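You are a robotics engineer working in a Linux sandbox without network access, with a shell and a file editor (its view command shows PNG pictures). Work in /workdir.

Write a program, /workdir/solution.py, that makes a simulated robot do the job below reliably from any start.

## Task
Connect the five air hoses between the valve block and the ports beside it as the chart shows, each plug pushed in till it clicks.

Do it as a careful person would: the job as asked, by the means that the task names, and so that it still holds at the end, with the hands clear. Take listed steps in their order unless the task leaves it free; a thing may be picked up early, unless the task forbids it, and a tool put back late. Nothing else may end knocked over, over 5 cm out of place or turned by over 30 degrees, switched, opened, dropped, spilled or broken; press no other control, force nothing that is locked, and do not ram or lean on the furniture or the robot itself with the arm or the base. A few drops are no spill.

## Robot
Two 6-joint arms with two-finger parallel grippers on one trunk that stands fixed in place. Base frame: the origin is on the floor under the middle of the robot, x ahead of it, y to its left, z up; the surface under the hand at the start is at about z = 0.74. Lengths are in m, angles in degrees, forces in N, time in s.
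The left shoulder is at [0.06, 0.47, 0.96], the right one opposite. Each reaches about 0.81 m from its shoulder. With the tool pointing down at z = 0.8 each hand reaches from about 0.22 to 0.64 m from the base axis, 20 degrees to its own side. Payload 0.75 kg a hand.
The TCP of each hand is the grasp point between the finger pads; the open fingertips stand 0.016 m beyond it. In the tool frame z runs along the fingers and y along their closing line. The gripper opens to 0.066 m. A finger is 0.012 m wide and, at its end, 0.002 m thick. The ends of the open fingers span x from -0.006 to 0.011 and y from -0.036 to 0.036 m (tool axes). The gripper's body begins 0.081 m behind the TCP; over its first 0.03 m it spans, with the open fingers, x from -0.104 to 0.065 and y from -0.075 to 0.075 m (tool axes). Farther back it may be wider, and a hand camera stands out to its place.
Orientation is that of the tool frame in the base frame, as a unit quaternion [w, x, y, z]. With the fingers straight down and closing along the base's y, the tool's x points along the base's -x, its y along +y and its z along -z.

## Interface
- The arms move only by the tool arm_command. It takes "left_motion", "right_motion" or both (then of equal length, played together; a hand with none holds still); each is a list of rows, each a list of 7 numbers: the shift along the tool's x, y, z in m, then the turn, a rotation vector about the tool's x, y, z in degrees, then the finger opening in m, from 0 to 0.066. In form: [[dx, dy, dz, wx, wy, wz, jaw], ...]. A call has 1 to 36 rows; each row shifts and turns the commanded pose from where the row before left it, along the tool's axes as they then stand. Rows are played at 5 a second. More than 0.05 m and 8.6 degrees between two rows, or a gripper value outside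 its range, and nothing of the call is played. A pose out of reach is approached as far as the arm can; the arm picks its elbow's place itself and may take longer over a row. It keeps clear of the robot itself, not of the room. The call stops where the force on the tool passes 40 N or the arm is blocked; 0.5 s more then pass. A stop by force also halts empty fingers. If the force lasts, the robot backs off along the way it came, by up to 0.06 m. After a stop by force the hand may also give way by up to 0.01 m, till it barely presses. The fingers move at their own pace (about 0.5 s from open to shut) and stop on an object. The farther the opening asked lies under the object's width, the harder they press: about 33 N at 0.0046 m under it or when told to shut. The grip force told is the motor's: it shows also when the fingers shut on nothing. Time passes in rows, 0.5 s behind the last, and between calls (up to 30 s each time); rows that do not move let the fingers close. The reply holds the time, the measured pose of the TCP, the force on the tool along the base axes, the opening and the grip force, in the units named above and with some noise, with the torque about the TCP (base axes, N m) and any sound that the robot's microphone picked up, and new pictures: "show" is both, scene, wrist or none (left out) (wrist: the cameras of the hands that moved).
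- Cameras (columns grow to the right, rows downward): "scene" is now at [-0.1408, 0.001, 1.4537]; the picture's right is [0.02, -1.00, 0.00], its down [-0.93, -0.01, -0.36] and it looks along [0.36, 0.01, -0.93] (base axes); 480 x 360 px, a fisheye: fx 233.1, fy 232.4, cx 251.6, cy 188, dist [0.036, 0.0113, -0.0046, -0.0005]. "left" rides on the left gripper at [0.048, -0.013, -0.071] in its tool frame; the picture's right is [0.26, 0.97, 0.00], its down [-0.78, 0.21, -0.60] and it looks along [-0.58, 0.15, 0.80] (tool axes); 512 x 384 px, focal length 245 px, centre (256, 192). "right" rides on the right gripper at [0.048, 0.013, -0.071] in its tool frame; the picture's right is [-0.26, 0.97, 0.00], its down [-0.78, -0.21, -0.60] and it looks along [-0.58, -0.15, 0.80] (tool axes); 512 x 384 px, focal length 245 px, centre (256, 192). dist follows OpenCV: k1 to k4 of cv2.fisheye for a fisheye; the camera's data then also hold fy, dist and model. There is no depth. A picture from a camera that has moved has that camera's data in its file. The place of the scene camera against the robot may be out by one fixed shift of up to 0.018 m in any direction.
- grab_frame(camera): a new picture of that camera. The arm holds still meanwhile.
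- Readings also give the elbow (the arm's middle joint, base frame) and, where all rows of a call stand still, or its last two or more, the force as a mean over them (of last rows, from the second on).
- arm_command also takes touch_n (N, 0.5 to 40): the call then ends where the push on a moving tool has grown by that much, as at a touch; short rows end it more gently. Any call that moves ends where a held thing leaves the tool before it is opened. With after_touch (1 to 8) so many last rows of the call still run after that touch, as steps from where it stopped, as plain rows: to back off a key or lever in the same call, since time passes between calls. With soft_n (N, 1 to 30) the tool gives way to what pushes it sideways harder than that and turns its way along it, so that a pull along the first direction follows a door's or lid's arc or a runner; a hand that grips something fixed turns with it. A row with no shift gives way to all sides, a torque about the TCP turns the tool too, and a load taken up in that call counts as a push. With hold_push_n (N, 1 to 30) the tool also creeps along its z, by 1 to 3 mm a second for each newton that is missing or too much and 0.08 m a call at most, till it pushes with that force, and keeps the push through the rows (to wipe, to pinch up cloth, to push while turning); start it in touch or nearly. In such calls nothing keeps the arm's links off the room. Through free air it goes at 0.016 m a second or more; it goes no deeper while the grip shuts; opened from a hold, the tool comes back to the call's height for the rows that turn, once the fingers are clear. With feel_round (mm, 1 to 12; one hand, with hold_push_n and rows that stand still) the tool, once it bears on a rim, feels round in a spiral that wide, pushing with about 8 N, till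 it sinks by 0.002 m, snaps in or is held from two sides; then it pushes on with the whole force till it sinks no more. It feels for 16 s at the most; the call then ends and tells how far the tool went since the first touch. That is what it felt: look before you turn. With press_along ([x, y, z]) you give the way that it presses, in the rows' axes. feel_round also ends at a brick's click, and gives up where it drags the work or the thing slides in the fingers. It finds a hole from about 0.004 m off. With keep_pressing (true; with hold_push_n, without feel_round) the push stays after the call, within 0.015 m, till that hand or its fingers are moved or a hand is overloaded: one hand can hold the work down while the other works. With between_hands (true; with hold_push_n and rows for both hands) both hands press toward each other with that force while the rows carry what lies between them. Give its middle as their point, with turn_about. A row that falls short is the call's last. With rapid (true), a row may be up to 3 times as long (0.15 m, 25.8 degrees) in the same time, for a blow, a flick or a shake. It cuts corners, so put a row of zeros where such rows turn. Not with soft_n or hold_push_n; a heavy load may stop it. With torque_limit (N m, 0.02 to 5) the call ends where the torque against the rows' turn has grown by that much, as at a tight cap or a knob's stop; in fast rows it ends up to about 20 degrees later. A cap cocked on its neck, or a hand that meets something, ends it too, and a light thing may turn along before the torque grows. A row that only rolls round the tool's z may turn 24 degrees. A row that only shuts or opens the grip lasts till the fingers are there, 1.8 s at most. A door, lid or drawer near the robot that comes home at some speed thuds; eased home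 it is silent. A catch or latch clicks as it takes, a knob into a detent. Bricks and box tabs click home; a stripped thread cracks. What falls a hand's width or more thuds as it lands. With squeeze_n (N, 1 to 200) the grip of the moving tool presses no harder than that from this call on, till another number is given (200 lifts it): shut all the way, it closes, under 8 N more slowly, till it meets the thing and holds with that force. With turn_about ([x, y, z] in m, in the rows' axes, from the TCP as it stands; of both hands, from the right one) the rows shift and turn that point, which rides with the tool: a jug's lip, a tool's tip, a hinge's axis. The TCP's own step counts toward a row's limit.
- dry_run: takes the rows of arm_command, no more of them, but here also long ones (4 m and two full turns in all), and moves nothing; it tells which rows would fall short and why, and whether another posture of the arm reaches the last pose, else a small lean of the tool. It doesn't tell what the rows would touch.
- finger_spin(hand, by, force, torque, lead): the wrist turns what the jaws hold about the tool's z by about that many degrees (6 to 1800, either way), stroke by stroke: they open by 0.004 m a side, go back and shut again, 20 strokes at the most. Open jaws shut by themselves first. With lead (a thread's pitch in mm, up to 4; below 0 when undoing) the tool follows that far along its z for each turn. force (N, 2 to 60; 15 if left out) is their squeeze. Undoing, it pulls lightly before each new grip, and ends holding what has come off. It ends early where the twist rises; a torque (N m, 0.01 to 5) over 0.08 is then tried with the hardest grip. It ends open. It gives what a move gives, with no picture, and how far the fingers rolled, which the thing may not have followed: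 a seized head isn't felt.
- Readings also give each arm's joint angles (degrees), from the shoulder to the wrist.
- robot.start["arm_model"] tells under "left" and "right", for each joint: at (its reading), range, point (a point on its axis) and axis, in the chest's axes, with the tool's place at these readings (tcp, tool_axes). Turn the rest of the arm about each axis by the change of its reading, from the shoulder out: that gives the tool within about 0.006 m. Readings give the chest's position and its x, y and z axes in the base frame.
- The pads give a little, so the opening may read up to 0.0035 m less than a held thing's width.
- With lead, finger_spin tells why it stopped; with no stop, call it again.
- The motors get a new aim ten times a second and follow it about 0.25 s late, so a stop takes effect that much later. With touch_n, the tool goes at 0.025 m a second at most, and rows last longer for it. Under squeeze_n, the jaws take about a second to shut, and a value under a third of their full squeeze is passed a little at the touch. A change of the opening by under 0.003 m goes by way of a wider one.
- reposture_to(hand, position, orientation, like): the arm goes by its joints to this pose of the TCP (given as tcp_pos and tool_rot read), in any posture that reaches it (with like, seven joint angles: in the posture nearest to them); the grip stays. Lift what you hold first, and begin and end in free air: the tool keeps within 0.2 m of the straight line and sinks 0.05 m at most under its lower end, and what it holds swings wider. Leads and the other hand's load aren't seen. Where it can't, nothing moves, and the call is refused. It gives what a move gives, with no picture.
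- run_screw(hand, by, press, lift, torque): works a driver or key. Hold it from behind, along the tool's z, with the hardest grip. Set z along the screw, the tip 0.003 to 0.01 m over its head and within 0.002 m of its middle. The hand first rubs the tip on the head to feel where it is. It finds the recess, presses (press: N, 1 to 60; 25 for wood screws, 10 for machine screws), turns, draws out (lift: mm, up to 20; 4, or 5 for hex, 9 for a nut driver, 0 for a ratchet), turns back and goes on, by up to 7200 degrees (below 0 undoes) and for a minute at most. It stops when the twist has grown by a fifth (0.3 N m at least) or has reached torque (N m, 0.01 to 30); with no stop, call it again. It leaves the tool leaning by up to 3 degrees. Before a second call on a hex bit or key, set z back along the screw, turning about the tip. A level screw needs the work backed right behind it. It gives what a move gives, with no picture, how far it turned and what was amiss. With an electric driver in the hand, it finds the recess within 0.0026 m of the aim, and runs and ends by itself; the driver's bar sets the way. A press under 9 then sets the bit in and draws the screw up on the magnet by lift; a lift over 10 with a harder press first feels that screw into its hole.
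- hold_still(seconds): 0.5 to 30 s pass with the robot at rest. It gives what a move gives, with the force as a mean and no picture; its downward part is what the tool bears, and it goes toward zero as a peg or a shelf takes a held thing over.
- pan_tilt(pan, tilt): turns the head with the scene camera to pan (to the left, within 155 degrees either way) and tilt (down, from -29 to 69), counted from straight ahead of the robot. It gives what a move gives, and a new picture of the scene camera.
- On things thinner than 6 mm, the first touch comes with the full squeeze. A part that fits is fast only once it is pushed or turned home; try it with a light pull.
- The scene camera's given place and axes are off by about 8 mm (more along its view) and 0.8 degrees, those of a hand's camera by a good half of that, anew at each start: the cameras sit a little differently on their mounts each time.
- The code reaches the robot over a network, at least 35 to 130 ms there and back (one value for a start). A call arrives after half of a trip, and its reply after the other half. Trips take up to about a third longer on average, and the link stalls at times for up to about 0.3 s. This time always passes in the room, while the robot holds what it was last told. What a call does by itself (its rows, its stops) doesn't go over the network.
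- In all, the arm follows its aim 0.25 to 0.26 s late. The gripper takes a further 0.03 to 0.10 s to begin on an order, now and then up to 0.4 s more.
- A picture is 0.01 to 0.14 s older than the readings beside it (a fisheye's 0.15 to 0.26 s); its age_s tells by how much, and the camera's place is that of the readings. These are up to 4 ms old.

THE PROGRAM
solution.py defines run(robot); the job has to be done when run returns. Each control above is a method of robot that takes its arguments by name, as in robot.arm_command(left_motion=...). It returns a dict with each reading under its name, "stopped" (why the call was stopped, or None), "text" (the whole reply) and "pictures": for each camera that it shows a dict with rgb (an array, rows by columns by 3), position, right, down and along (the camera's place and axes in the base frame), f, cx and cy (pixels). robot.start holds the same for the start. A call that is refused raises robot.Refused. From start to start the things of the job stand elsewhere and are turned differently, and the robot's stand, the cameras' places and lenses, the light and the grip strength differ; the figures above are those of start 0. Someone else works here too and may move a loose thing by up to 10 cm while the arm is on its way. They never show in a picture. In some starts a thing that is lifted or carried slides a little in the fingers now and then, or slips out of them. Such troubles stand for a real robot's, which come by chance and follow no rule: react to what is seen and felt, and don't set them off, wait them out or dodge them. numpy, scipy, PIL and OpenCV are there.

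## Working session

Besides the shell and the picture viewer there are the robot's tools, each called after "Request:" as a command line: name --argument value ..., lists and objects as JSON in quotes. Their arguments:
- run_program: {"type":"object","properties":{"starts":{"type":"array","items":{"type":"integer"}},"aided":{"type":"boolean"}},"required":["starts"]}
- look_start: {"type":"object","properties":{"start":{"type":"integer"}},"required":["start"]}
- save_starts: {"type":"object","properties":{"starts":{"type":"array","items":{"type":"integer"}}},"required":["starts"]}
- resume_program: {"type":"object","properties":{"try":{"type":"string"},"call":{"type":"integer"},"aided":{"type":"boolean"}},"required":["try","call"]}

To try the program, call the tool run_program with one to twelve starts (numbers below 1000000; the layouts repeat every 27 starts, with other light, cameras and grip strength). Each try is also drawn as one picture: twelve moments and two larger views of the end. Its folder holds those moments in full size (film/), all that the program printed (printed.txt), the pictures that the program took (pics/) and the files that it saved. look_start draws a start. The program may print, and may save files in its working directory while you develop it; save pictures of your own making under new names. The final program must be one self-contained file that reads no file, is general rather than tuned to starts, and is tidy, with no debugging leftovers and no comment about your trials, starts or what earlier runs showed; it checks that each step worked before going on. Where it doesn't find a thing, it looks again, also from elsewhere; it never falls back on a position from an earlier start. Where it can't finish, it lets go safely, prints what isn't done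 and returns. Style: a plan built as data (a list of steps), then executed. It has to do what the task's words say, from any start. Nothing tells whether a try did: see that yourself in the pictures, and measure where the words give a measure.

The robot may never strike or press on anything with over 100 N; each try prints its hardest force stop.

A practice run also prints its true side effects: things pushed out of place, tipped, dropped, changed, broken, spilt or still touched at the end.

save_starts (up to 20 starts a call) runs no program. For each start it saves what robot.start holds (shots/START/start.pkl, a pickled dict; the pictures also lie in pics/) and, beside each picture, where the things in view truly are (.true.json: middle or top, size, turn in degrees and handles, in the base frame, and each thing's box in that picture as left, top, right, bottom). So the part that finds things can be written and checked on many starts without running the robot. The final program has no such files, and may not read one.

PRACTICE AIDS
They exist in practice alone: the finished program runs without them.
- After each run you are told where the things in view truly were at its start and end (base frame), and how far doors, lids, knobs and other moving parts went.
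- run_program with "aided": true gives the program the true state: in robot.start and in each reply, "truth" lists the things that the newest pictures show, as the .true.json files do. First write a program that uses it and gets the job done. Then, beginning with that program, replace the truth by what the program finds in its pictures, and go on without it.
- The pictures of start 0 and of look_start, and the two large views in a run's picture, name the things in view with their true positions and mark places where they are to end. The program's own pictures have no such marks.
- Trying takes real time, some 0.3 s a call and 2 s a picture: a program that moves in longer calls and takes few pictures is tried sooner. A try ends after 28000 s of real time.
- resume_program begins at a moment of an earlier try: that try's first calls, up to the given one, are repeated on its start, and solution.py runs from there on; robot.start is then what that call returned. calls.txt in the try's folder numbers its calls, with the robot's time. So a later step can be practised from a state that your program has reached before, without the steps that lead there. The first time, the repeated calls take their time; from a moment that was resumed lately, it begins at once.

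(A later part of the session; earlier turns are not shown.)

```bash
cd /workdir && cat src/d_panel.py src/e_plug.py
```

```text
# ---------------------------------------------------------------- the row of ports
# Its frame sits in the mouth of the middle valve: x into the block, y to the left, z up.

PORT_NAMES = ["FOLD", "BACK", "1", "2", "3", "4", "5", "SUCK", "BLOW", "EJECT"]
PORT_Y = np.array([0.265, 0.175, 0.09, 0.045, 0.0, -0.045, -0.09, -0.175, -0.24, -0.305])
HOLE_RADIUS, NUT_RADIUS = 0.0041, 0.0116
LABEL_LOW, LABEL_HIGH, DIGIT_HALF, WORD_HALF = 0.0163, 0.0309, 0.0082, 0.0184
FACE_LOW, FACE_HIGH, VALVE_HALF, POST_HALF = -0.0383, 0.0352, 0.1146, 0.0197
PORT_HEIGHT = 0.045
BRASS = np.array([0.7, 0.2, -0.9])


def port_place(name):
    return Y * PORT_Y[PORT_NAMES.index(name)]


def face_polygon(y, radius, corners):
    angle = np.arange(corners) * 2 * np.pi / corners
    return np.c_[0 * angle, y - radius * np.sin(angle), radius * np.cos(angle)]


def face_rectangle(y, half, low, high):
    return np.array([[0, y + half, high], [0, y - half, high], [0, y - half, low], [0, y + half, low]])


def panel_outline(taken=()):
    """Edges of the faces, labels and free ports."""
    def outline(view, pose):
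        edges = ring_edges(face_rectangle(0, VALVE_HALF, FACE_LOW, FACE_HIGH), ANY)
        for name, y in zip(PORT_NAMES, PORT_Y):
            half = DIGIT_HALF if name.isdigit() else WORD_HALF
            edges += ring_edges(face_rectangle(y, half, LABEL_LOW, LABEL_HIGH), BRIGHT)
            if not name.isdigit():
                edges += ring_edges(face_rectangle(y, POST_HALF, FACE_LOW, 0.012), ANY)[1:]
            if name not in taken:
                edges += ring_edges(face_polygon(y, HOLE_RADIUS, 16), DARK)
                if name != "BLOW":
                    edges += ring_edges(face_polygon(y, NUT_RADIUS, 6), BRASS)
        points, normals, tints = edge_samples(view, pose, edges)
        seen = view.shows(view.project(pose(points))) & (view.pose.inv()(pose(points))[:, 2] > 0.03)
        return points[seen], normals[seen], tints[seen]
    return outline


def find_holes(view, panel, low, high):
    """Pixels of dark holes ringed with brass, within a (y, z) window of the faces."""
    step = 0.001
    z, y = np.mgrid[low[1]:high[1]:step, low[0]:high[0]:step]
    pixels = view.project(panel(np.dstack([0 * y, y, z])))
    face = np.log(cv2.GaussianBlur(view.read(pixels), (0, 0), 1.3) + 8)
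    seen = view.shows(pixels)
    shifts = np.rint(face_polygon(0, 0.0086, 12)[:, :0:-1] / step).astype(int)
    ring = np.array([np.roll(face, -shift, (0, 1)) for shift in shifts])
    counts = np.array([np.roll(seen, -shift, (0, 1)) for shift in shifts])
    darker = np.tanh((ring[..., 0] - face[..., 0]) / 0.5)
    warmer = np.tanh((ring - face) @ BRASS / 0.2)
    brassy = np.tanh((ring @ BRASS - np.median(face[seen] @ BRASS) + 0.1) / 0.2) if seen.any() else 0
    score = ((darker + warmer + brassy) / 3 * counts).sum(0) / np.maximum(counts.sum(0), 7) * seen
    peaks = np.argwhere((score == ndi.maximum_filter(score, 15)) & (score > 0.6))
    peaks = sorted(peaks, key=lambda at: -score[tuple(at)])[:14]
    return np.array([pixels[tuple(at)] for at in peaks]).reshape(-1, 2)


def fit_points(view, points, pixels, expected, spread, pivot):
    """The likeliest pose that puts points on pixels, and how unlikely it is."""
    spread, state = np.array(spread, float), np.zeros(6)

    def moved(state):
        return pivot * Pose(state[:3] * spread[:3], turn(state[3:] * spread[3:])) * pivot.inv() * expected

    def miss(state):
        return (pixels - view.project(moved(state)(points))).ravel() / 2.5

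    for _ in range(3):
        slopes = np.array([(miss(state) - miss(state + step)) * 100 for step in np.eye(6) / 100])
        state += np.linalg.solve(slopes @ slopes.T + np.eye(6), slopes @ miss(state) - state)
    return moved(state), state @ state + miss(state) @ miss(state)


def face_agreement(view, panel):
    """How well the faces under the ports show their colours: blue, grey, black, brass, grey."""
    pixels = view.project(panel(np.c_[0 * PORT_Y, PORT_Y, 0 * PORT_Y - 0.018]))
    colour = np.log(view.read(pixels) + 8)
    warmth = colour[:, 0] - colour[:, 2]
    kind = np.where(warmth < -0.5, -1, np.where(warmth > 0.65, 1, 0))
    wanted = np.array([-1, -1, 0, 0, 0, 0, 0, 0, 1, 0])
    return (np.where(kind == wanted, 0.3, -1.0) * view.shows(pixels)).sum()


def search_panel(view, expected, spread, pivot):
    """The row of ports in a wide view, when its place is known only roughly; or None."""
    holes = find_holes(view, expected, (-0.42, -0.06), (0.40, 0.06))
    ports = np.outer(PORT_Y, Y)
    guess = view.project(expected(ports))
    best, best_score = None, 2.5
    for hole in holes:
        for first in np.flatnonzero(np.linalg.norm(guess - hole, axis=1) < 150):
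            pose = fit_points(view, ports[[first]], hole[None], expected, spread, pivot)[0]
            pairs, cost = {first: hole}, 0.0
            for port in np.argsort(np.abs(PORT_Y - PORT_Y[first]))[1:]:
                gaps = np.linalg.norm(holes - view.project(pose(ports[port])), axis=1)
                if gaps.min() < 22:
                    trial = {**pairs, port: holes[gaps.argmin()]}
                    found = fit_points(view, ports[list(trial)], np.array(list(trial.values())), expected, spread, pivot)
                    if len(pairs) == 1 or found[1] < cost + 12:
                        pairs, (pose, cost) = trial, found
            score = len(pairs) + face_agreement(view, pose) - cost / 12
            if len(pairs) >= 3 and score > best_score:
                best, best_score = pose, score
    if best is None:
        return None
    pose, met = fit_outline(view, panel_outline(), expected, spread, best, pivot, (6, 4, 3, 2))
    return pose if met > 0.4 else None


def track_panel(view, expected, within, spread, taken=()):
    """The row of ports in a view, when its place is nearly known; and how much of its outline is met."""
    shifts = lattice((0, 1), (within, within / 12), (within, within / 12))
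    outline = panel_outline(taken)
    scores = shift_scores(view, outline, expected, shifts) - 0.02 * (shifts ** 2).sum(1) / within ** 2
    return fit_outline(view, outline, expected, spread, expected.shifted(shifts[scores.argmax()]), Pose(view.tool.p))


# ---------------------------------------------------------------- plugs
# A plug's frame sits in the middle of its coloured body: x toward the nose, z out of a flat.

TINTS = {"white": np.array([0.1, 0.3, 0.6]), "blue": np.array([-0.9, 0.1, 0.8]), "red": np.array([1.0, -0.8, -0.2]),
         "yellow": np.array([0.45, 0.65, -1.0]), "green": np.array([-0.7, 1.0, -0.3])}
# Profiles as (x, radius); the body has eight flats, its radius is that of their corners.
PROFILE = np.array([[-0.0138, 0.0076], [-0.0115, 0.00866], [0.0120, 0.00866], [0.0140, 0.0068],
                    [-0.0228, 0.0034], [-0.0185, 0.0051], [-0.0138, 0.0051],
                    [0.0140, 0.0036], [0.0258, 0.0036], [0.0270, 0.0025]])
BODY, TAIL, NOSE = PROFILE[:4], PROFILE[4:7], PROFILE[7:]
PLUG_RADIUS, TIP = 0.008, X * 0.027
# Chroma of the table top: red over green, and yellow over blue.
WOOD = np.array([0.13, 0.25])


def lathe(profile, corners):
    angle = (np.arange(corners) + 0.5) * 2 * np.pi / corners
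    return np.array([[x, r * np.cos(a), r * np.sin(a)] for x, r in profile for a in angle])


def hull_of(view, pose, points):
    """Those points that make the silhouette of a convex body, clockwise in the picture."""
    pixels = view.project(pose(points)).astype(np.float32)
    return points[cv2.convexHull(pixels, returnPoints=False)[:, 0]]


def plug_outline(colour, held=False):
    def outline(view, pose):
        eye, tint = pose.inv()(view.pose.p), TINTS[colour]
        hulls = [hull_of(view, pose, lathe(*part)) for part in ((BODY, 8), (TAIL, 20), (NOSE, 16))]
        shapes = [view.project(pose(hull)).astype(np.float32) for hull in hulls]
        nearness = [0, 1 if eye[0] < BODY[0, 0] else -1, 1 if eye[0] > BODY[-1, 0] else -1]
        parts = []
        for part, hull in enumerate(hulls):
            points, normals, tints = edge_samples(view, pose, ring_edges(hull, ANY if part else tint), 2)
            pixels = view.project(pose(points))
            depth = np.array([[cv2.pointPolygonTest(shape, tuple(pixel), True) for pixel in pixels] for shape in shapes])
            seen = view.shows(pixels) | (held & (points[:, 1] * np.sign(eye[1]) < 0.005))
            for other in range(3):
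                if nearness[other] > nearness[part]:
                    seen &= depth[other] < -1
            if part and colour != "white":
                tints[depth[0] > 0] = -tint
            parts.append((points[seen], normals[seen], tints[seen]))
        return [np.concatenate(column) for column in zip(*parts)]
    return outline


def hide(view, pose, points, margin=2):
    """Marks the silhouette of a convex body as hiding what lies behind it."""
    points = points[view.pose.inv()(pose(points))[:, 2] > 0.01]
    if len(points) > 2:
        shape = np.rint(np.clip(view.project(pose(hull_of(view, pose, points))), -2e4, 2e4)).astype(np.int32)
        cv2.fillConvexPoly(view.hidden, shape, 1)
        cv2.polylines(view.hidden, [shape], True, 1, 2 * margin)


def colour_masks(view):
    """For each hose colour, the pixels that show it. The table top serves as the colour reference."""
    log = np.log(view.rgb + 8)
    shade = np.dstack([log[..., 0] - log[..., 1], log[..., :2].mean(2) - log[..., 2], log.mean(2)])
    wood = (np.abs(shade[..., :2] - WOOD) < [0.1, 0.15]).all(2) & (shade[..., 2] > 4) & (view.hidden == 0)
    shade -= np.median(shade[wood], 0) if wood.sum() > 2000 else np.r_[WOOD, 4.7]
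    nearby = cv2.blur(shade[..., 2] * wood, (61, 61)) / (cv2.blur(wood.astype(np.float32), (61, 61)) + 0.02)
    red, yellow, light = shade[..., 0], shade[..., 1], shade[..., 2] - nearby
    masks = {"red": (red > 0.27) & (yellow < 0.7 * red),
             "green": (red < -0.3) & (yellow > 0.5 * red - 0.03),
             "blue": (yellow < -0.45) & (red < -0.1),
             "yellow": (yellow > 0.24 - 0.25 * np.clip(light, 0, 0.6)) & (np.abs(red + 0.04) < 0.18),
             "white": (light > 0.15) & (np.abs(yellow + 0.26) < 0.16) & (np.abs(red + 0.14) < 0.12)}
    return {colour: mask.astype(np.float32) for colour, mask in masks.items()}


def colour_share(view, mask, points):
    """The share of the visible points that show a colour; a half where too few are visible."""
    pixels = view.project(points)
    seen = view.shows(pixels)
    return float(view.read(pixels[seen], mask).mean()) if seen.sum() > 2 else 0.5


def body_share(view, mask, plug):
    return colour_share(view, mask, plug(lattice((0.008, 0.002), (0.004, 0.002), (0, 1)) + [0.002, 0, 0.006]))


def hose_share(view, mask, plug):
    run = np.arange(0.004, 0.02, 0.002)[:, None]
    return max(colour_share(view, mask, plug(X * TAIL[0, 0] + run * [-1, bend, -0.1]))
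               for bend in np.arange(-0.45, 0.5, 0.15))


def plug_kernel(heading, step):
    """Weights that answer to a plug's body with its hose behind it, seen from above."""
    x, y = np.mgrid[-26:27, -26:27] * step
    along, across, _ = np.moveaxis(np.dstack([x, y, 0 * x]) @ turn(Z * heading), 2, 0)
    outside = np.maximum(np.abs(along) - 0.013, np.abs(across) - PLUG_RADIUS)
    body, rim = outside < 0, (outside > 0.003) & (outside < 0.008)
    hose = (np.abs(along + 0.031) < 0.007) & (np.abs(across) < 0.003)
    return body / body.sum() - rim / rim.sum() + 0.15 * hose / hose.sum()


def find_plugs(view, mask, colour, window, half):
    """Plugs of one colour that lie in a window of the table, as (quality, pose), the best first."""
    step, headings, outline = 0.0015, np.arange(0, 360, 15), plug_outline(colour)
    x, y = np.mgrid[-half[0]:half[0]:step, -half[1]:half[1]:step]
    places = window(np.dstack([x, y, 0 * x]))
    pixels = view.project(places)
    plan = view.read(pixels, mask) * view.shows(pixels)
    answers = np.array([cv2.filter2D(plan, -1, plug_kernel(heading, step), borderType=cv2.BORDER_CONSTANT)
                        for heading in headings])
    best = answers.max(0)
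    shifts, found = lattice((0.004, 0.001), (0.004, 0.001), (0, 1)), []
    for _ in range(4):
        at = np.unravel_index(best.argmax(), best.shape)
        if best[at] < 0.45:
            break
        best[np.linalg.norm(places - places[at], axis=2) < 0.016] = 0
        fits = []
        for heading in headings[answers[(slice(None), *at)].argmax()] + np.array([0, 180]):
            poses = [Pose(places[at], window.R @ turn(Z * (heading + more))) for more in range(-24, 25, 8)]
            scores = np.array([shift_scores(view, outline, pose, shifts) for pose in poses])
            which, shift = np.unravel_index(scores.argmax(), scores.shape)
            plug, met = fit_outline(view, outline, poses[which].shifted(shifts[shift]),
                                    [0.005, 0.005, 0.002, 4, 3, 8], reaches=(4, 3, 2))
            fits.append((met + 0.2 * hose_share(view, mask, plug), plug))
        quality, plug = max(fits, key=lambda fit: fit[0])
        if quality > 0.55 and body_share(view, mask, plug) > 0.5:
            found.append((quality, plug))
    return sorted(found, key=lambda fit: -fit[0])


def track_held(view, colour, expected, within):
    """Where a plug sits between the fingers (tool frame), and how much of its outline is met."""
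    outline = plug_outline(colour, held=True)
    along = unit(expected.R[:, 0] * [1, 0, 1])
    centred = view.tool * Pose(expected.p * [1, 0, 1], np.c_[along, expected.R[1, 1].round() * Y,
                                                              np.cross(along, expected.R[1, 1].round() * Y)])
    shifts = lattice((within, within / 8), (0, 1), (within, within / 8)) @ centred.R.T
    fits = []
    for tilt in (0, -12, 12, -24, 24):
        pose = centred * Pose(R=turn(Y * tilt))
        start = pose.shifted(shifts[shift_scores(view, outline, pose, shifts).argmax()])
        fits.append(fit_outline(view, outline, pose, [0.004, 0.0004, 0.003, 3, 8, 1], start))
        if fits[0][1] > 0.62:
            break
    plug, met = max(fits, key=lambda fit: fit[1])
    return view.tool.inv() * plug, met
```

```bash
cd /workdir && cat src/f_hand.py src/g_cal.py src/g_room.py
```

```text
# ---------------------------------------------------------------- a hand

WIDE = 0.066
FINGERS_DOWN = np.diag([-1.0, 1.0, -1.0])
# Spread of an arm's faults: six joint zeros, the wrist's sag, the tool's and the shoulder's place.
FAULT_SPREAD = np.r_[1, 1, 1, 3, 3, 3, 5, np.full(3, 0.002), np.full(3, 0.002)]
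# First guess of how many degrees friction keeps each joint behind its aim.
FRICTION_LAG = np.array([0.15, 0.6, 0.35, 0.15, 0.2, 0.15])


class Stuck(Exception):
    """A step could not be done as planned."""


def attitude(yaw=0.0, pitch=0.0, lean=0.0):
    """Tool axes: the fingers point down and `pitch` toward the heading `yaw`, leaning about that heading."""
    return turn(Z * yaw) @ turn(X * lean) @ turn(Y * -pitch) @ FINGERS_DOWN


class Hand:
    """An arm with its gripper and camera. Poses are true ones: readings corrected by the known faults."""

    def __init__(self, robot, name):
        start = robot.start
        self.robot, self.name, self.side = robot, name, 1 if name == "left" else -1
        self.arm = Kinematics(start["arm_model"][name], Pose(start["chest position"]))
        self.faults = np.zeros(len(FAULT_SPREAD))
        self.note(start)
        self.aim, self.jaw = self.read, WIDE
        self.lag_up, self.lag_down = FRICTION_LAG.copy(), -FRICTION_LAG
        view = View(start["pictures"][name])
        self.stated_mount = self.mount = self.read.inv() * view.pose
        self.focal, self.finger_views = view.focal, []
        self.rest = Pose([0.30, 0.38 * self.side, TABLE + 0.24], attitude())

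    def note(self, reply):
        w, x, y, z = reply[f"{self.name}_tool_rot"]
        self.read = Pose(reply[f"{self.name}_tcp_pos"], Rotation.from_quat([x, y, z, w]).as_matrix())
        self.q = self.arm.refine(np.array(reply[f"{self.name}_joint angles"])[self.arm.used], self.read)
        self.force = np.array(reply[f"{self.name}_contact_force"])
        self.opening = reply[f"{self.name}_opening"]
        self.reply = reply

    def joint_faults(self, q):
        tool, jacobian = self.arm.forward(q)
        lever = np.degrees(jacobian[2]) + np.cross(jacobian[3:].T, tool.R @ Z * -0.12)[:, 2]
        return self.faults[:6] + self.faults[6] * lever * [0, 0, 0, 1, 1, 0]

    def pose_at(self, q):
        return Pose(self.faults[10:]) * self.arm.forward(q + self.joint_faults(q))[0] * Pose(self.faults[7:10])

    @property
    def pose(self):
        return self.pose_at(self.q)

    def joints_for(self, pose):
        """Joint readings at which the tool truly has this pose."""
        q = self.arm.posture(Pose(-self.faults[10:]) * pose * Pose(-self.faults[7:10]))
        if q is None:
            raise Stuck(f"the {self.name} arm cannot reach {np.round(pose.p, 3)}")
        return q - self.joint_faults(q - self.faults[:6])

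    def ease(self, pose):
        """Degrees by which a pose keeps clear of a stretched arm, a straight wrist and the joints' ends."""
        q = self.arm.posture(pose)
        if q is None:
            return -90.0
        q -= self.faults[:6]
        ends = np.minimum(q - self.arm.range[:, 0], self.arm.range[:, 1] - q).min()
        return min((q[2] - 20) / 2, q[4] - 8, (130 - abs(q[3])) / 3, ends - 6)

    def route(self, q, pose, via=(), pace=1.0):
        """Joint readings on the way to a pose. The tool runs straight from point to point, and the
        wrist turns evenly: between the first and the last point of `via`, if there are several."""
        goal = self.joints_for(pose)
        corners = np.array([self.pose_at(q).p, *via, pose.p])
        lengths = np.linalg.norm(np.diff(corners, axis=0), axis=1) + 1e-6
        shares = lengths * ([0, *np.ones(len(via) - 1), 0] if len(via) > 1 else 1)
        marks = np.r_[0, np.cumsum(shares)] / shares.sum()
        path = [q]
        for leg, length in enumerate(lengths):
            swing = np.abs(goal - q).max() * (marks[leg + 1] - marks[leg])
            for along in np.linspace(0, 1, int(max(length / 0.035, swing / 7.5) / pace) + 2)[1:]:
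                wrist = (q + (goal - q) * np.interp(along, (0, 1), marks[leg:leg + 2]))[3:]
                near = np.r_[path[-1][:3], wrist]
                gap = corners[leg] + (corners[leg + 1] - corners[leg]) * along - self.pose_at(near).p
                path.append(self.arm.refine(near, self.arm.forward(near)[0].shifted(gap), joints=3))
        return np.array(path[:-1] + [goal])

    def play(self, aims, rest=0, **options):
        """Sends a series of aims (in the robot's own reckoning) as rows. Tells why they were stopped."""
        rows = []
        for aim in aims:
            gap = self.aim.gap_to(aim)
            count = int(max(np.linalg.norm(gap[:3]) / 0.048, np.linalg.norm(gap[3:]) / 8.4)) + 1
            for _ in range(count):
                after = self.aim.moved(gap / count)
                step, self.aim = self.aim.inv() * after, after
                rows.append([*step.p.tolist(), *turn_of(step.R).tolist(), self.jaw])
        rows += [[0.0] * 6 + [self.jaw]] * rest
        show = options.pop("show", "none")
        for first in range(0, len(rows), 36):
            motion = {f"{self.name}_motion": rows[first:first + 36]}
            self.note(self.robot.arm_command(**motion, **options, show=show if first + 36 >= len(rows) else "none"))
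            if self.reply["stopped"]:
                self.aim = self.read
                break
        return self.reply["stopped"]

    def go(self, pose, via=(), jaw=None, pace=1.0, rest=1, touch=None, free=True, look=False):
        """Moves to a pose, aiming past it by the joints' friction, which moves in `free` air keep up to date.

        With `look` it returns the camera's view; with `touch`, whether that force ended the move."""
        path = self.route(self.q, pose, via, pace)
        self.jaw = self.jaw if jaw is None else float(jaw)
        aims, drag = [], np.zeros(6)
        for before, q in zip(path, path[1:]):
            drag = np.clip(drag + (q - before) / 0.12, -1, 1)
            aims.append(self.arm.forward(q + (self.lag_up * (1 + drag) + self.lag_down * (1 - drag)) / 2)[0])
        if touch:
            return bool(self.play(aims, rest, touch_n=touch))
        stopped = self.play(aims, rest + look, show="wrist" if look else "none")
        if stopped:
            raise Stuck(f"the {self.name} arm was {stopped}")
        if free:
            short = np.clip(path[-1] - self.q, -0.6, 0.6) * [0.2, 0.4, 0.3, 0.15, 0.2, 0.15]
            self.lag_up += short * np.where(drag > 0.99, 1, 0.3)
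            self.lag_down += short * np.where(drag < -0.99, 1, 0.3)
        return self.view() if look else None

    def settle(self, pose, within, across):
        """Corrects till the fingertips are where the pose wants them, as seen along `across`."""
        for _ in range(5):
            if np.linalg.norm(np.cross(pose(Z * 0.012) - self.pose(Z * 0.012), across)) < within:
                break
            self.go(pose)

    def grip(self, jaw):
        self.jaw = float(jaw)
        self.play([], rest=4)

    def press(self, direction, force):
        """Pushes along a direction, feeling round for the hole. Tells whether a click was heard."""
        self.play([], rest=6, hold_push_n=force, feel_round=5, press_along=(direction @ self.pose.R).tolist())
        self.aim = self.read
        return any(sound in str(self.reply.get("heard")) for sound in ("snap", "click"))

    def look(self):
        self.play([], rest=1, show="wrist")
        return self.view()

    def view(self):
        """The hand camera's latest picture."""
        view = View(self.reply["pictures"][self.name])
        view.q, view.opening = self.q, self.opening
        return self.place(view)

    def place(self, view):
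        """Gives a view the camera's pose and lens as they are now known, and masks the fingers."""
        view.tool = self.pose_at(view.q)
        view.pose, view.focal = view.tool * self.mount, self.focal
        view.hidden = cv2.dilate(finger_mask(view, view.tool, view.opening), np.ones((5, 5), np.uint8))
        return view


# ---------------------------------------------------------------- calibration

def find_mount(hand, views):
    """Where the camera truly sits on the gripper, from the outline of the fingers."""
    stated, shifts = hand.stated_mount, lattice(*[(0.012, 0.001)] * 3)
    scores = -0.002 * ((shifts / 0.004) ** 2).sum(1)
    for view in views:
        view.pose, view.focal, view.hidden = stated, hand.focal, np.zeros_like(view.hidden)
        scores += shift_scores(view, finger_outline(view.opening), Pose(), shifts)
    start = Pose(shifts[scores.argmax()])
    fits = [fit_outline(view, finger_outline(view.opening), Pose(), [0.004] * 3 + [0.5] * 3, start, stated, (6, 4, 2))
            for view in views]
    gaps = [Pose().gap_to(pose) for pose, met in fits if met > 0.85 * max(met for _, met in fits)]
    hand.mount = Pose().moved(np.median(gaps, 0)).inv() * stated


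def fit_faults(hands, sightings, panel):
    """Finds the arms' faults and the row's place from sightings (hand, joints, tool in the row's frame)."""
    def unpack(values):
        for hand, faults in zip(hands, values[4:].reshape(2, -1)):
            hand.faults = faults * FAULT_SPREAD
        return Pose(panel.p + values[:3] * 0.01, turn(Z * values[3]))

    def misses(values):
        row = unpack(values)
        gaps = np.array([hand.pose_at(q).gap_to(row * tool) for hand, q, tool in sightings]) / ([0.0015] * 3 + [0.4] * 3)
        gaps /= (1 + (gaps ** 2).mean(1, keepdims=True) / 4) ** 0.35
        return np.r_[gaps.ravel(), values[4:], values[3] / 2, (row.p[2] - TABLE - PORT_HEIGHT) / 0.003]

    first = np.r_[np.zeros(3), turn_of(panel.R)[2], np.concatenate([hand.faults / FAULT_SPREAD for hand in hands])]
    return unpack(least_squares(misses, first, max_nfev=15, x_scale=10.0).x)


# ---------------------------------------------------------------- room for the gripper

# Boxes (low corner, high corner) in the frame of the row of ports: the blocks, and what stands on them.
FIXTURE = [([0, y - half, -PORT_HEIGHT], [0.05, y + half, FACE_HIGH])
           for y, half in ((0.22, 0.065), (0, 0.115), (-0.175, 0.02), (-0.24, 0.02), (-0.305, 0.02))]
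FIXTURE += [([0.01, -0.105, FACE_HIGH], [0.05, 0.105, 0.088]), ([0.008, -0.32, FACE_HIGH], [0.04, -0.16, 0.095]),
            ([0.012, 0.285, -0.012], [0.04, 0.325, 0.014])]
# Where a plug's middle is held, in the tool frame.
SEAT = np.array([0.003, 0.0, 0.008])
# Sections through a finger: z, least x, most x, thickness.
FINGER_SECTIONS = np.array([[0.0156, -0.0026, 0.0078, 0.002], [-0.002, -0.009, 0.011, 0.010], [-0.02, -0.016, 0.0142, 0.018],
                            [-0.032, -0.02, 0.019, 0.023], [-0.043, -0.022, 0.0235, 0.027], [-0.06, -0.026, 0.0235, 0.03]])
GRIPPER_BODY = np.r_[lattice((0.035, 0.0175), (0.075, 0.025), (0.015, 0.015)) + [0, 0, -0.096],
                     lattice((0.084, 0.021), (0.025, 0.025), (0.015, 0.015)) + [-0.02, 0, -0.096]]


def finger_hull(opening):
    """Points on the outside of both fingers; the first four are the corners of their tips."""
    return np.array([[x, side * (opening / 2 + thickness), z]
                     for z, *ends, thickness in FINGER_SECTIONS for x in ends for side in (1, -1)] +
                    [[np.mean(ends), side * (opening / 2 + thickness), z]
                     for z, *ends, thickness in FINGER_SECTIONS for side in (1, -1)])


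def seated_box(port):
    return port_place(port) - [0.04, PLUG_RADIUS, PLUG_RADIUS], port_place(port) + [0, PLUG_RADIUS, PLUG_RADIUS]


def clearance(tool, opening, boxes):
    """The least gap between the gripper and the boxes; the body is given a wider berth than the fingers."""
    low, high = np.array(boxes, float).transpose(1, 0, 2)
    gaps = []
    for points, berth in ((finger_hull(opening), 0), (GRIPPER_BODY, 0.003)):
        points = tool(points)[:, None]
        out = np.maximum(low - points, points - high)
        gaps.append((np.linalg.norm(np.maximum(out, 0), axis=2) + np.minimum(out.max(2), 0)).min() - berth)
    return min(gaps)


def level(plug):
    """The plug's pose without its roll."""
    nose = plug.R[:, 0]
    side = unit(np.cross(Z, nose))
    return Pose(plug.p, np.c_[nose, side, np.cross(nose, side)])


class Grasp:
    """One way for a hand to take hold of a plug that lies on the table."""

    def __init__(self, hand, plug, flip, pitch, lean, jaw):
        self.hand, self.flip, self.pitch, self.lean, self.jaw = hand, flip, pitch, lean, jaw
        plug = level(plug)
        R = plug.R @ attitude(flip, pitch, lean)
        self.up = plug.R @ attitude(flip, 0, lean) @ -Z
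        self.held = Pose(SEAT, attitude(flip, pitch).T)
        tool, floor = Pose(plug.p - R @ SEAT, R), min(plug.p[2] - PLUG_RADIUS, TABLE + 0.001) - 0.0005
        self.open, self.shut = (tool.shifted(self.up * max(0, floor - tool(finger_hull(opening))[:, 2].min()) / self.up[2])
                                for opening in (jaw, 2 * PLUG_RADIUS))
```

```bash
cd /workdir && cat src/h_cell.py dbg.py mk.sh
```

```text
# ---------------------------------------------------------------- the bench

# Looks at the ports for calibration: (y aimed at, yaw, pitch, lean, distance), for the left hand.
CALIBRATION_LOOKS = [(0.06, -5, 35, -15, 0.19), (0.10, 35, 20, 0, 0.22), (0.14, 25, 8, 15, 0.22),
                     (0.16, -5, 15, -18, 0.20), (0.12, -40, 25, 0, 0.22), (0.02, -35, 5, 12, 0.22),
                     (0.08, 0, 25, 0, 0.16)]
# Places above the table from which it is searched, as (x, y, height, yaw) in the frame of the ports.
STATIONS = [(-0.20, y, 0.17, 0) for y in (0.31, 0.155, 0.0, -0.16, -0.32)]
MORE_STATIONS = [(x, y, height, yaw) for x, height, yaw in ((-0.13, 0.12, 0), (-0.25, 0.13, 0))
                 for y in (0.38, 0.24, 0.08, -0.08, -0.24, -0.39)]
TRAVEL_HEIGHT = TABLE + 0.17
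CELL = 0.004


class Bench:
    """What is known of the ports and the hoses, and the looking that finds it out."""

    def __init__(self, robot):
        self.hands = [Hand(robot, "left"), Hand(robot, "right")]
        self.panel, self.sightings = None, []
        self.taken = {}
        self.last_seen = {colour: [] for colour in TINTS}
        x, y = np.mgrid[-0.3:0.0:CELL, -0.47:0.41:CELL]
        self.cells = np.dstack([x, y, 0 * x + 0.004 - PORT_HEIGHT])
        self.cover = {colour: np.zeros(x.shape, bool) for colour in TINTS}

    def boxes(self):
        return FIXTURE + [seated_box(port) for port in self.taken]

    def clearance(self, tool, opening):
        return clearance(self.panel.inv() * tool, opening, self.boxes())

    def travel(self, hand, pose, up=Z, **options):
        """Takes an empty hand to a pose over everything on the table, with the other hand out of the way."""
        for other in self.hands:
            if other is not hand:
                self.park(other)
        return self.fly(hand, pose, up, **options)

    def fly(self, hand, pose, up=Z, **options):
        here = hand.pose
        away = unit(Z - here.R[:, 2] * [2, 2, 1])
        via = [end.p + way * max(0, TRAVEL_HEIGHT - end.p[2]) / way[2] for end, way in ((here, away), (pose, up))]
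        return hand.go(pose, via, **options)

    def park(self, hand):
        if np.linalg.norm(hand.pose.p - hand.rest.p) > 0.06:
            self.fly(hand, hand.rest)

    def find_panel(self):
        """Finds the row of ports roughly with each hand's camera, from as many places as it takes."""
        for hand in sorted(self.hands, key=lambda hand: -hand.pose.p[1] * hand.side):
            pose = Pose(hand.rest.p + [0.03, -0.03 * hand.side, 0], attitude(-20 * hand.side, 20))
            hand.finger_views = [hand.go(pose, jaw=jaw, look=True) for jaw in (WIDE, 0.04, 0.018)]
            find_mount(hand, hand.finger_views)
        for hand in self.hands:
            self.first_sighting(hand)

    def first_sighting(self, hand):
        for x, y in ((0.37, 0.08), (0.35, 0.2), (0.41, 0.0), (0.31, 0.12), (0.44, 0.14), (0.34, -0.06)):
            pose = Pose([x, y * hand.side, TABLE + 0.14], attitude(-10 * hand.side, 40))
            view = self.travel(hand, pose, jaw=WIDE, look=True)
            for ahead in (0.15, 0.20, 0.11, 0.26):
                expected = Pose([x + ahead, 0, TABLE + PORT_HEIGHT])
                seen = search_panel(view, expected, [0.04, 0.12, 0.012, 4, 4, 5], Pose(view.tool.p))
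                if seen:
                    self.sightings.append((hand, view.q, seen.inv() * view.tool))
                    self.panel = fit_faults(self.hands, self.sightings, self.panel or Pose(seen.p))
                    return
        raise Stuck(f"the {hand.name} camera did not find the ports")

    def calibrate(self, name):
        """Learns the lens, the camera's seat and the arm's faults from several looks at the ports."""
        hand, looks = next(hand for hand in self.hands if hand.name == name), []
        for y, yaw, pitch, lean, distance in CALIBRATION_LOOKS:
            R = self.panel.R @ attitude(yaw * hand.side, pitch, lean * hand.side)
            back = R @ (unit([-0.36, 0, 0.93]) * distance + hand.mount.p * [1, 0, 1])
            poses = (Pose(self.panel(Y * (y + more) * hand.side) - back, R) for more in np.arange(0, 0.2, 0.03))
            pose = next((pose for pose in poses if hand.ease(pose) > 4), None)
            if pose is None:
                continue
            view = hand.go(pose, look=True) if looks else self.travel(hand, pose, jaw=WIDE, look=True)
            seen = search_panel(view, self.panel, [0.015] * 3 + [4] * 3, Pose(view.tool.p))
            if seen:
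                looks.append((view, view.pose.inv() * seen))
                self.sightings.append((hand, view.q, seen.inv() * view.tool))
                self.panel = fit_faults(self.hands, self.sightings, self.panel)
        if len(looks) < 2:
            raise Stuck(f"the {hand.name} camera saw the ports too seldom")
        spread = [0.02] * 3 + [5] * 3
        for view, seen in looks:
            fit_outline(view, panel_outline(), view.pose * seen, spread + [0.04], pivot=view.pose, reaches=(3, 3, 2))
        hand.focal = np.median([view.focal for view, _ in looks], 0)
        find_mount(hand, hand.finger_views)
        self.sightings = [sighting for sighting in self.sightings if sighting[0] is not hand]
        for view, seen in looks:
            hand.place(view)
            seen = fit_outline(view, panel_outline(), view.pose * seen, spread, pivot=view.pose, reaches=(7, 5, 3, 2))[0]
            self.sightings.append((hand, view.q, seen.inv() * view.tool))
        self.panel = fit_faults(self.hands, self.sightings, self.panel)

    def table_masks(self, view):
        """Hides the fixture and the seated plugs in a view, and sorts the rest by colour."""
        for low, high in self.boxes():
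            low = np.add(low, X * 0.004)
            hide(view, self.panel, low + (high - low) * (lattice((0.5, 0.25), (0.5, 0.05), (0.5, 0.25)) + 0.5), 1)
        return colour_masks(view)

    def search_from(self, station, colours):
        """Looks down at the table, notes where hoses cover it, and returns (colour, quality, plug) of those seen."""
        x, y, height, yaw = station
        place = self.panel([x, y, height])
        hand = self.hands[int(place[1] < 0)]
        view = self.travel(hand, Pose(place, attitude(yaw - 10 * hand.side)), jaw=WIDE, look=True)
        masks = self.table_masks(view)
        pixels = view.project(self.panel(self.cells))
        seen = view.shows(pixels) & (np.abs(self.cells[..., 1] - y) < 0.25)
        for colour, mask in masks.items():
            self.cover[colour][seen] = view.read(pixels, cv2.blur(mask, (3, 3)))[seen] > 0.3
        window = self.panel * Pose([-0.135, np.clip(y, -0.27, 0.27), PLUG_RADIUS - PORT_HEIGHT])
        return [(colour, *found) for colour in colours for found in find_plugs(view, masks[colour], colour, window, (0.195, 0.21))]

    def loose_count(self, colour):
        return 2 - list(self.taken.values()).count(colour)

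    def survey(self, colours):
        """Searches the table till the loose plugs of these colours are seen; first where they last were."""
        hints = [self.panel.inv()(plug.p)[1] for colour in colours for plug in self.last_seen[colour]]
        first = sorted(STATIONS, key=lambda station: min([abs(station[1] - y) > 0.085 for y in hints], default=0))
        found = {colour: [] for colour in colours}
        for count, station in enumerate(first + MORE_STATIONS, 1):
            for colour, quality, plug in self.search_from(station, colours):
                rivals = [fit for fit in found[colour] if np.linalg.norm(fit[1].p - plug.p) < 0.015]
                others = [fit for fit in found[colour] if fit not in rivals]
                found[colour] = sorted(others + [max(rivals + [(quality, plug)], key=lambda fit: fit[0])], key=lambda fit: -fit[0])
            sure = 0.72 if count < len(STATIONS) else 0.62
            if all(sum(quality > sure for quality, _ in found[colour]) >= self.loose_count(colour) for colour in colours):
                break
        for colour in colours:
            self.last_seen[colour] = [plug for _, plug in found[colour][:self.loose_count(colour)]]
        return {colour: self.last_seen[colour] for colour in colours}

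    def spot(self, view, colour, expected):
        """The plug of this colour that lies nearest to the expected pose in a close view."""
        window = Pose([*expected.p[:2], TABLE + PLUG_RADIUS])
        found = find_plugs(view, self.table_masks(view)[colour], colour, window, (0.07, 0.07))
        if not found:
            raise Stuck(f"the {colour} plug is no longer where it was seen")
        return min((plug for _, plug in found), key=lambda plug: np.linalg.norm(plug.p - expected.p))

    def shows_seated(self, view, colour, port):
        """Whether a view shows a plug of this colour home in the port."""
        panel = track_panel(view, self.panel, 0.005, [0.002] * 3 + [0.5] * 3, [*self.taken, port])[0]
        expected = panel * Pose(port_place(port) - X * BODY[-1, 0])
        plug, met = fit_outline(view, plug_outline(colour), expected, [0.003, 0.001, 0.001, 12, 2, 2], reaches=(7, 4, 2))
        return met > 0.3 and (expected.inv() * plug).p[0] > -0.004 and body_share(view, colour_masks(view)[colour], plug) > 0.2


# ======== development harness
import pickle, contextlib, time, traceback, sys
np.set_printoptions(precision=4, suppress=True, linewidth=170)
class Tap:
    def __init__(s, robot):
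        s.r, s.start, s.Refused, s.log, s.truth = robot, robot.start, robot.Refused, [], []
    def __getattr__(s, n):
        def f(**k):
            rep = getattr(s.r, n)(**k); s.log.append((n, k, rep))
            if rep.get('truth'): s.truth = rep['truth']
            if rep.get('stopped') or rep.get('heard'): say('!', rep.get('heard'), (rep.get('stopped') or '')[:110], rep.get('stops so far', ''))
            return rep
        return f
VIEWS = []; DEPTH = [0]
def say(*a): print('%4d' % len(TAP.log), '  ' * DEPTH[0], *a)
def mm(v): return (np.array(v)*1000).round(1)
def keep(tag, v, **k):
    c = lambda x: ('Pose', x.p, x.R) if isinstance(x, Pose) else x
    VIEWS.append(dict(tag=tag, call=len(TAP.log), pose=c(v.pose), tool=c(v.tool), focal=v.focal, opening=v.opening, q=v.q, **{a: c(b) for a, b in k.items()}))
def short(x):
    if isinstance(x, Pose):
        e = JOB.panel.inv() * x if JOB.panel else x
        return '<%.0f %.0f %.1f h%.0f t%.0f>' % (*(e.p * 1000 + [0, 0, 45]), heading_of(e.R[:, 0]), np.degrees(e.R[2, 0]))
    if isinstance(x, Grasp): return f'G({x.hand.name[0]} f{x.flip} p{x.pitch} l{x.lean} j{x.jaw} room{JOB.clearance(x.open,x.jaw)*1000:.0f} ease{x.hand.ease(x.open):.0f})'
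    if isinstance(x, Hand): return x.name
    if isinstance(x, View): return ''
    if isinstance(x, (list, tuple)): return '(' + ' '.join(short(y) for y in x) + ')'
    if isinstance(x, dict): return ' '.join(f'{k}:{short(y)}' for k, y in x.items())
    if isinstance(x, (float, np.floating)): return '%.3g' % x
    return str(x)
def truly(colour, p):
    T = [t for t in TAP.truth if t['name'] == colour + ' hose plug']
    if not T: return ''
    t = min(T, key=lambda t: np.linalg.norm(t['centre'] - p.p))
    return f"err{mm(p([.002,0,0]) - t['centre'])} {(heading_of(p.R[:,0]) - t['yaw']) % 180 - 90:.0f} tilt{t.get('tilt')}"
def wrap(cls, name, enter=False, after=None):
    f = getattr(cls, name)
    def g(s, *a, **k):
        if enter: say(name, short(a)); DEPTH[0] += 1
        try: r = f(s, *a, **k)
        except Stuck:
            if name == 'spot': keep('nospot', a[0], colour=a[1], plug=a[2], panel=s.panel, taken=dict(s.taken))
            raise
        finally: DEPTH[0] -= enter
        x = after(s, r, *a, **k) if after else short(r)
        if x and x != 'None': say(name, '->', x)
        return r
    setattr(cls, name, g)
def hooks():
    init = Job.__init__
    def i2(s, r):
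        global JOB
        JOB = s; init(s, r)
    Job.__init__ = i2
    view = Hand.view
    def v2(s):
        global LAST
        LAST = view(s); return LAST
    Hand.view = v2
    G = globals(); MET = {}
    for n in ('track_held', 'track_panel'):
        def t(*a, f=G[n], n=n, **k):
            r = f(*a, **k); MET[n] = round(r[1], 2); return r
        G[n] = t
    def cal(s, r, name):
        h = s.hands[name == 'right']; e = [h.pose_at(q).gap_to(s.panel*t)*[1000,1000,1000,1,1,1] for g, q, t in s.sightings if g is h]
        return f'{name} n{len(e)} panel {s.panel.p} {turn_of(s.panel.R)[2]:.1f} f{h.focal[0]:.1f} mount{mm(h.mount.p)} faults{h.faults[:7].round(1)} max{np.abs(e).max(0).round(1)}'
    def sf(s, r, st, colours):
        keep('survey', LAST, panel=s.panel, station=st, taken=dict(s.taken), found=[(c, q, p.p, p.R) for c, q, p in r])
        return short(st[:2]) + ' ' + ' '.join(f'{c[0]}{q:.2f}{short(p)}' for c, q, p in r)
    def spot(s, r, v, c, ex):
        keep('spot', v, colour=c, plug=r, panel=s.panel, taken=dict(s.taken)); return short(r) + ' ' + truly(c, r)
    def heldtxt(s): return f"held{mm(s.held.p)} p{np.degrees(np.arcsin(s.held.R[2,0])):.0f} met{MET.get('track_held')} open{s.holder.opening}"
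    def pick(s, r, c, *a):
        keep('held', LAST, colour=c, plug=LAST.tool * s.held); return f'{r} {heldtxt(s)} {truly(c, LAST.tool * s.held)}'
    def aim(s, r, v, c, port, panel):
        keep('aim', v, colour=c, plug=v.tool * s.held, panel=r, port=port, taken=dict(s.taken))
        return f"tip{mm((r.inv() * v.tool * s.held)(TIP) - port_place(port))} d{mm(r(port_place(port)) - panel(port_place(port)))} met{MET['track_panel']} {heldtxt(s)}"
    def press(s, r, *a):
        e = (JOB.panel.inv() * s.pose * JOB.held)(TIP); e[1] -= PORT_Y[np.abs(PORT_Y - e[1]).argmin()]
        return f"{r} tip{mm(e)} {s.reply['time'] - TAP.log[-2][2]['time']:.1f}s F{s.force}"
    def seated(s, r, v, c, port): keep('seated', v, colour=c, port=port, panel=s.panel, taken=dict(s.taken), ok=r); return '' if r else f'{port} {r}'
    def go(s, r, pose, *a, **k):
        e = s.pose.gap_to(pose)
        if k.get('touch') or k.get('jaw') == 0 or np.linalg.norm(e[:3]) > .007 or np.linalg.norm(e[3:]) > 4:
            return f"{r if k.get('touch') else ''} off{mm(-e[:3])} {np.linalg.norm(e[3:]):.0f} F{s.force} open{s.opening}" + (f' q{s.q.round()} want{s.joints_for(pose).round()}' if np.linalg.norm(e[:3]) > .012 else '')
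    wrap(Job, 'calibrate', after=cal); wrap(Job, 'search_from', after=sf); wrap(Job, 'spot', after=spot); wrap(Job, 'choose_grasp')
    wrap(Job, 'pick', True, pick); wrap(Job, 'aim_at', after=aim); wrap(Hand, 'press', after=press); wrap(Job, 'shows_seated', after=seated); wrap(Hand, 'go', after=go)
    wrap(Job, 'set_down', True, lambda s, r, c, *a: short(s.last_seen[c][-1])); wrap(Job, 'push_home', True); wrap(Job, 'let_go', True); wrap(Job, 'check_ports', True)
    for n in ('drag_hose', 'read_chart'):
        if hasattr(Job, n): wrap(Job, n, True)
main = run
def run(robot):
    global TAP
    TAP = Tap(robot); hooks(); t0 = time.time()
    try:
        with open('out.txt', 'w', buffering=1) as f, contextlib.redirect_stdout(f):
            main(TAP); print('real', round(time.time() - t0), 'cpu', round(time.process_time()))
    finally:
        pickle.dump(VIEWS, open('views.pkl', 'wb'))
        pickle.dump([('start', {}, robot.start)] + TAP.log, open('log.pkl', 'wb'))
cd /workdir; cat src/*.py dbg.py > solution.py; python -m py_compile solution.py
```

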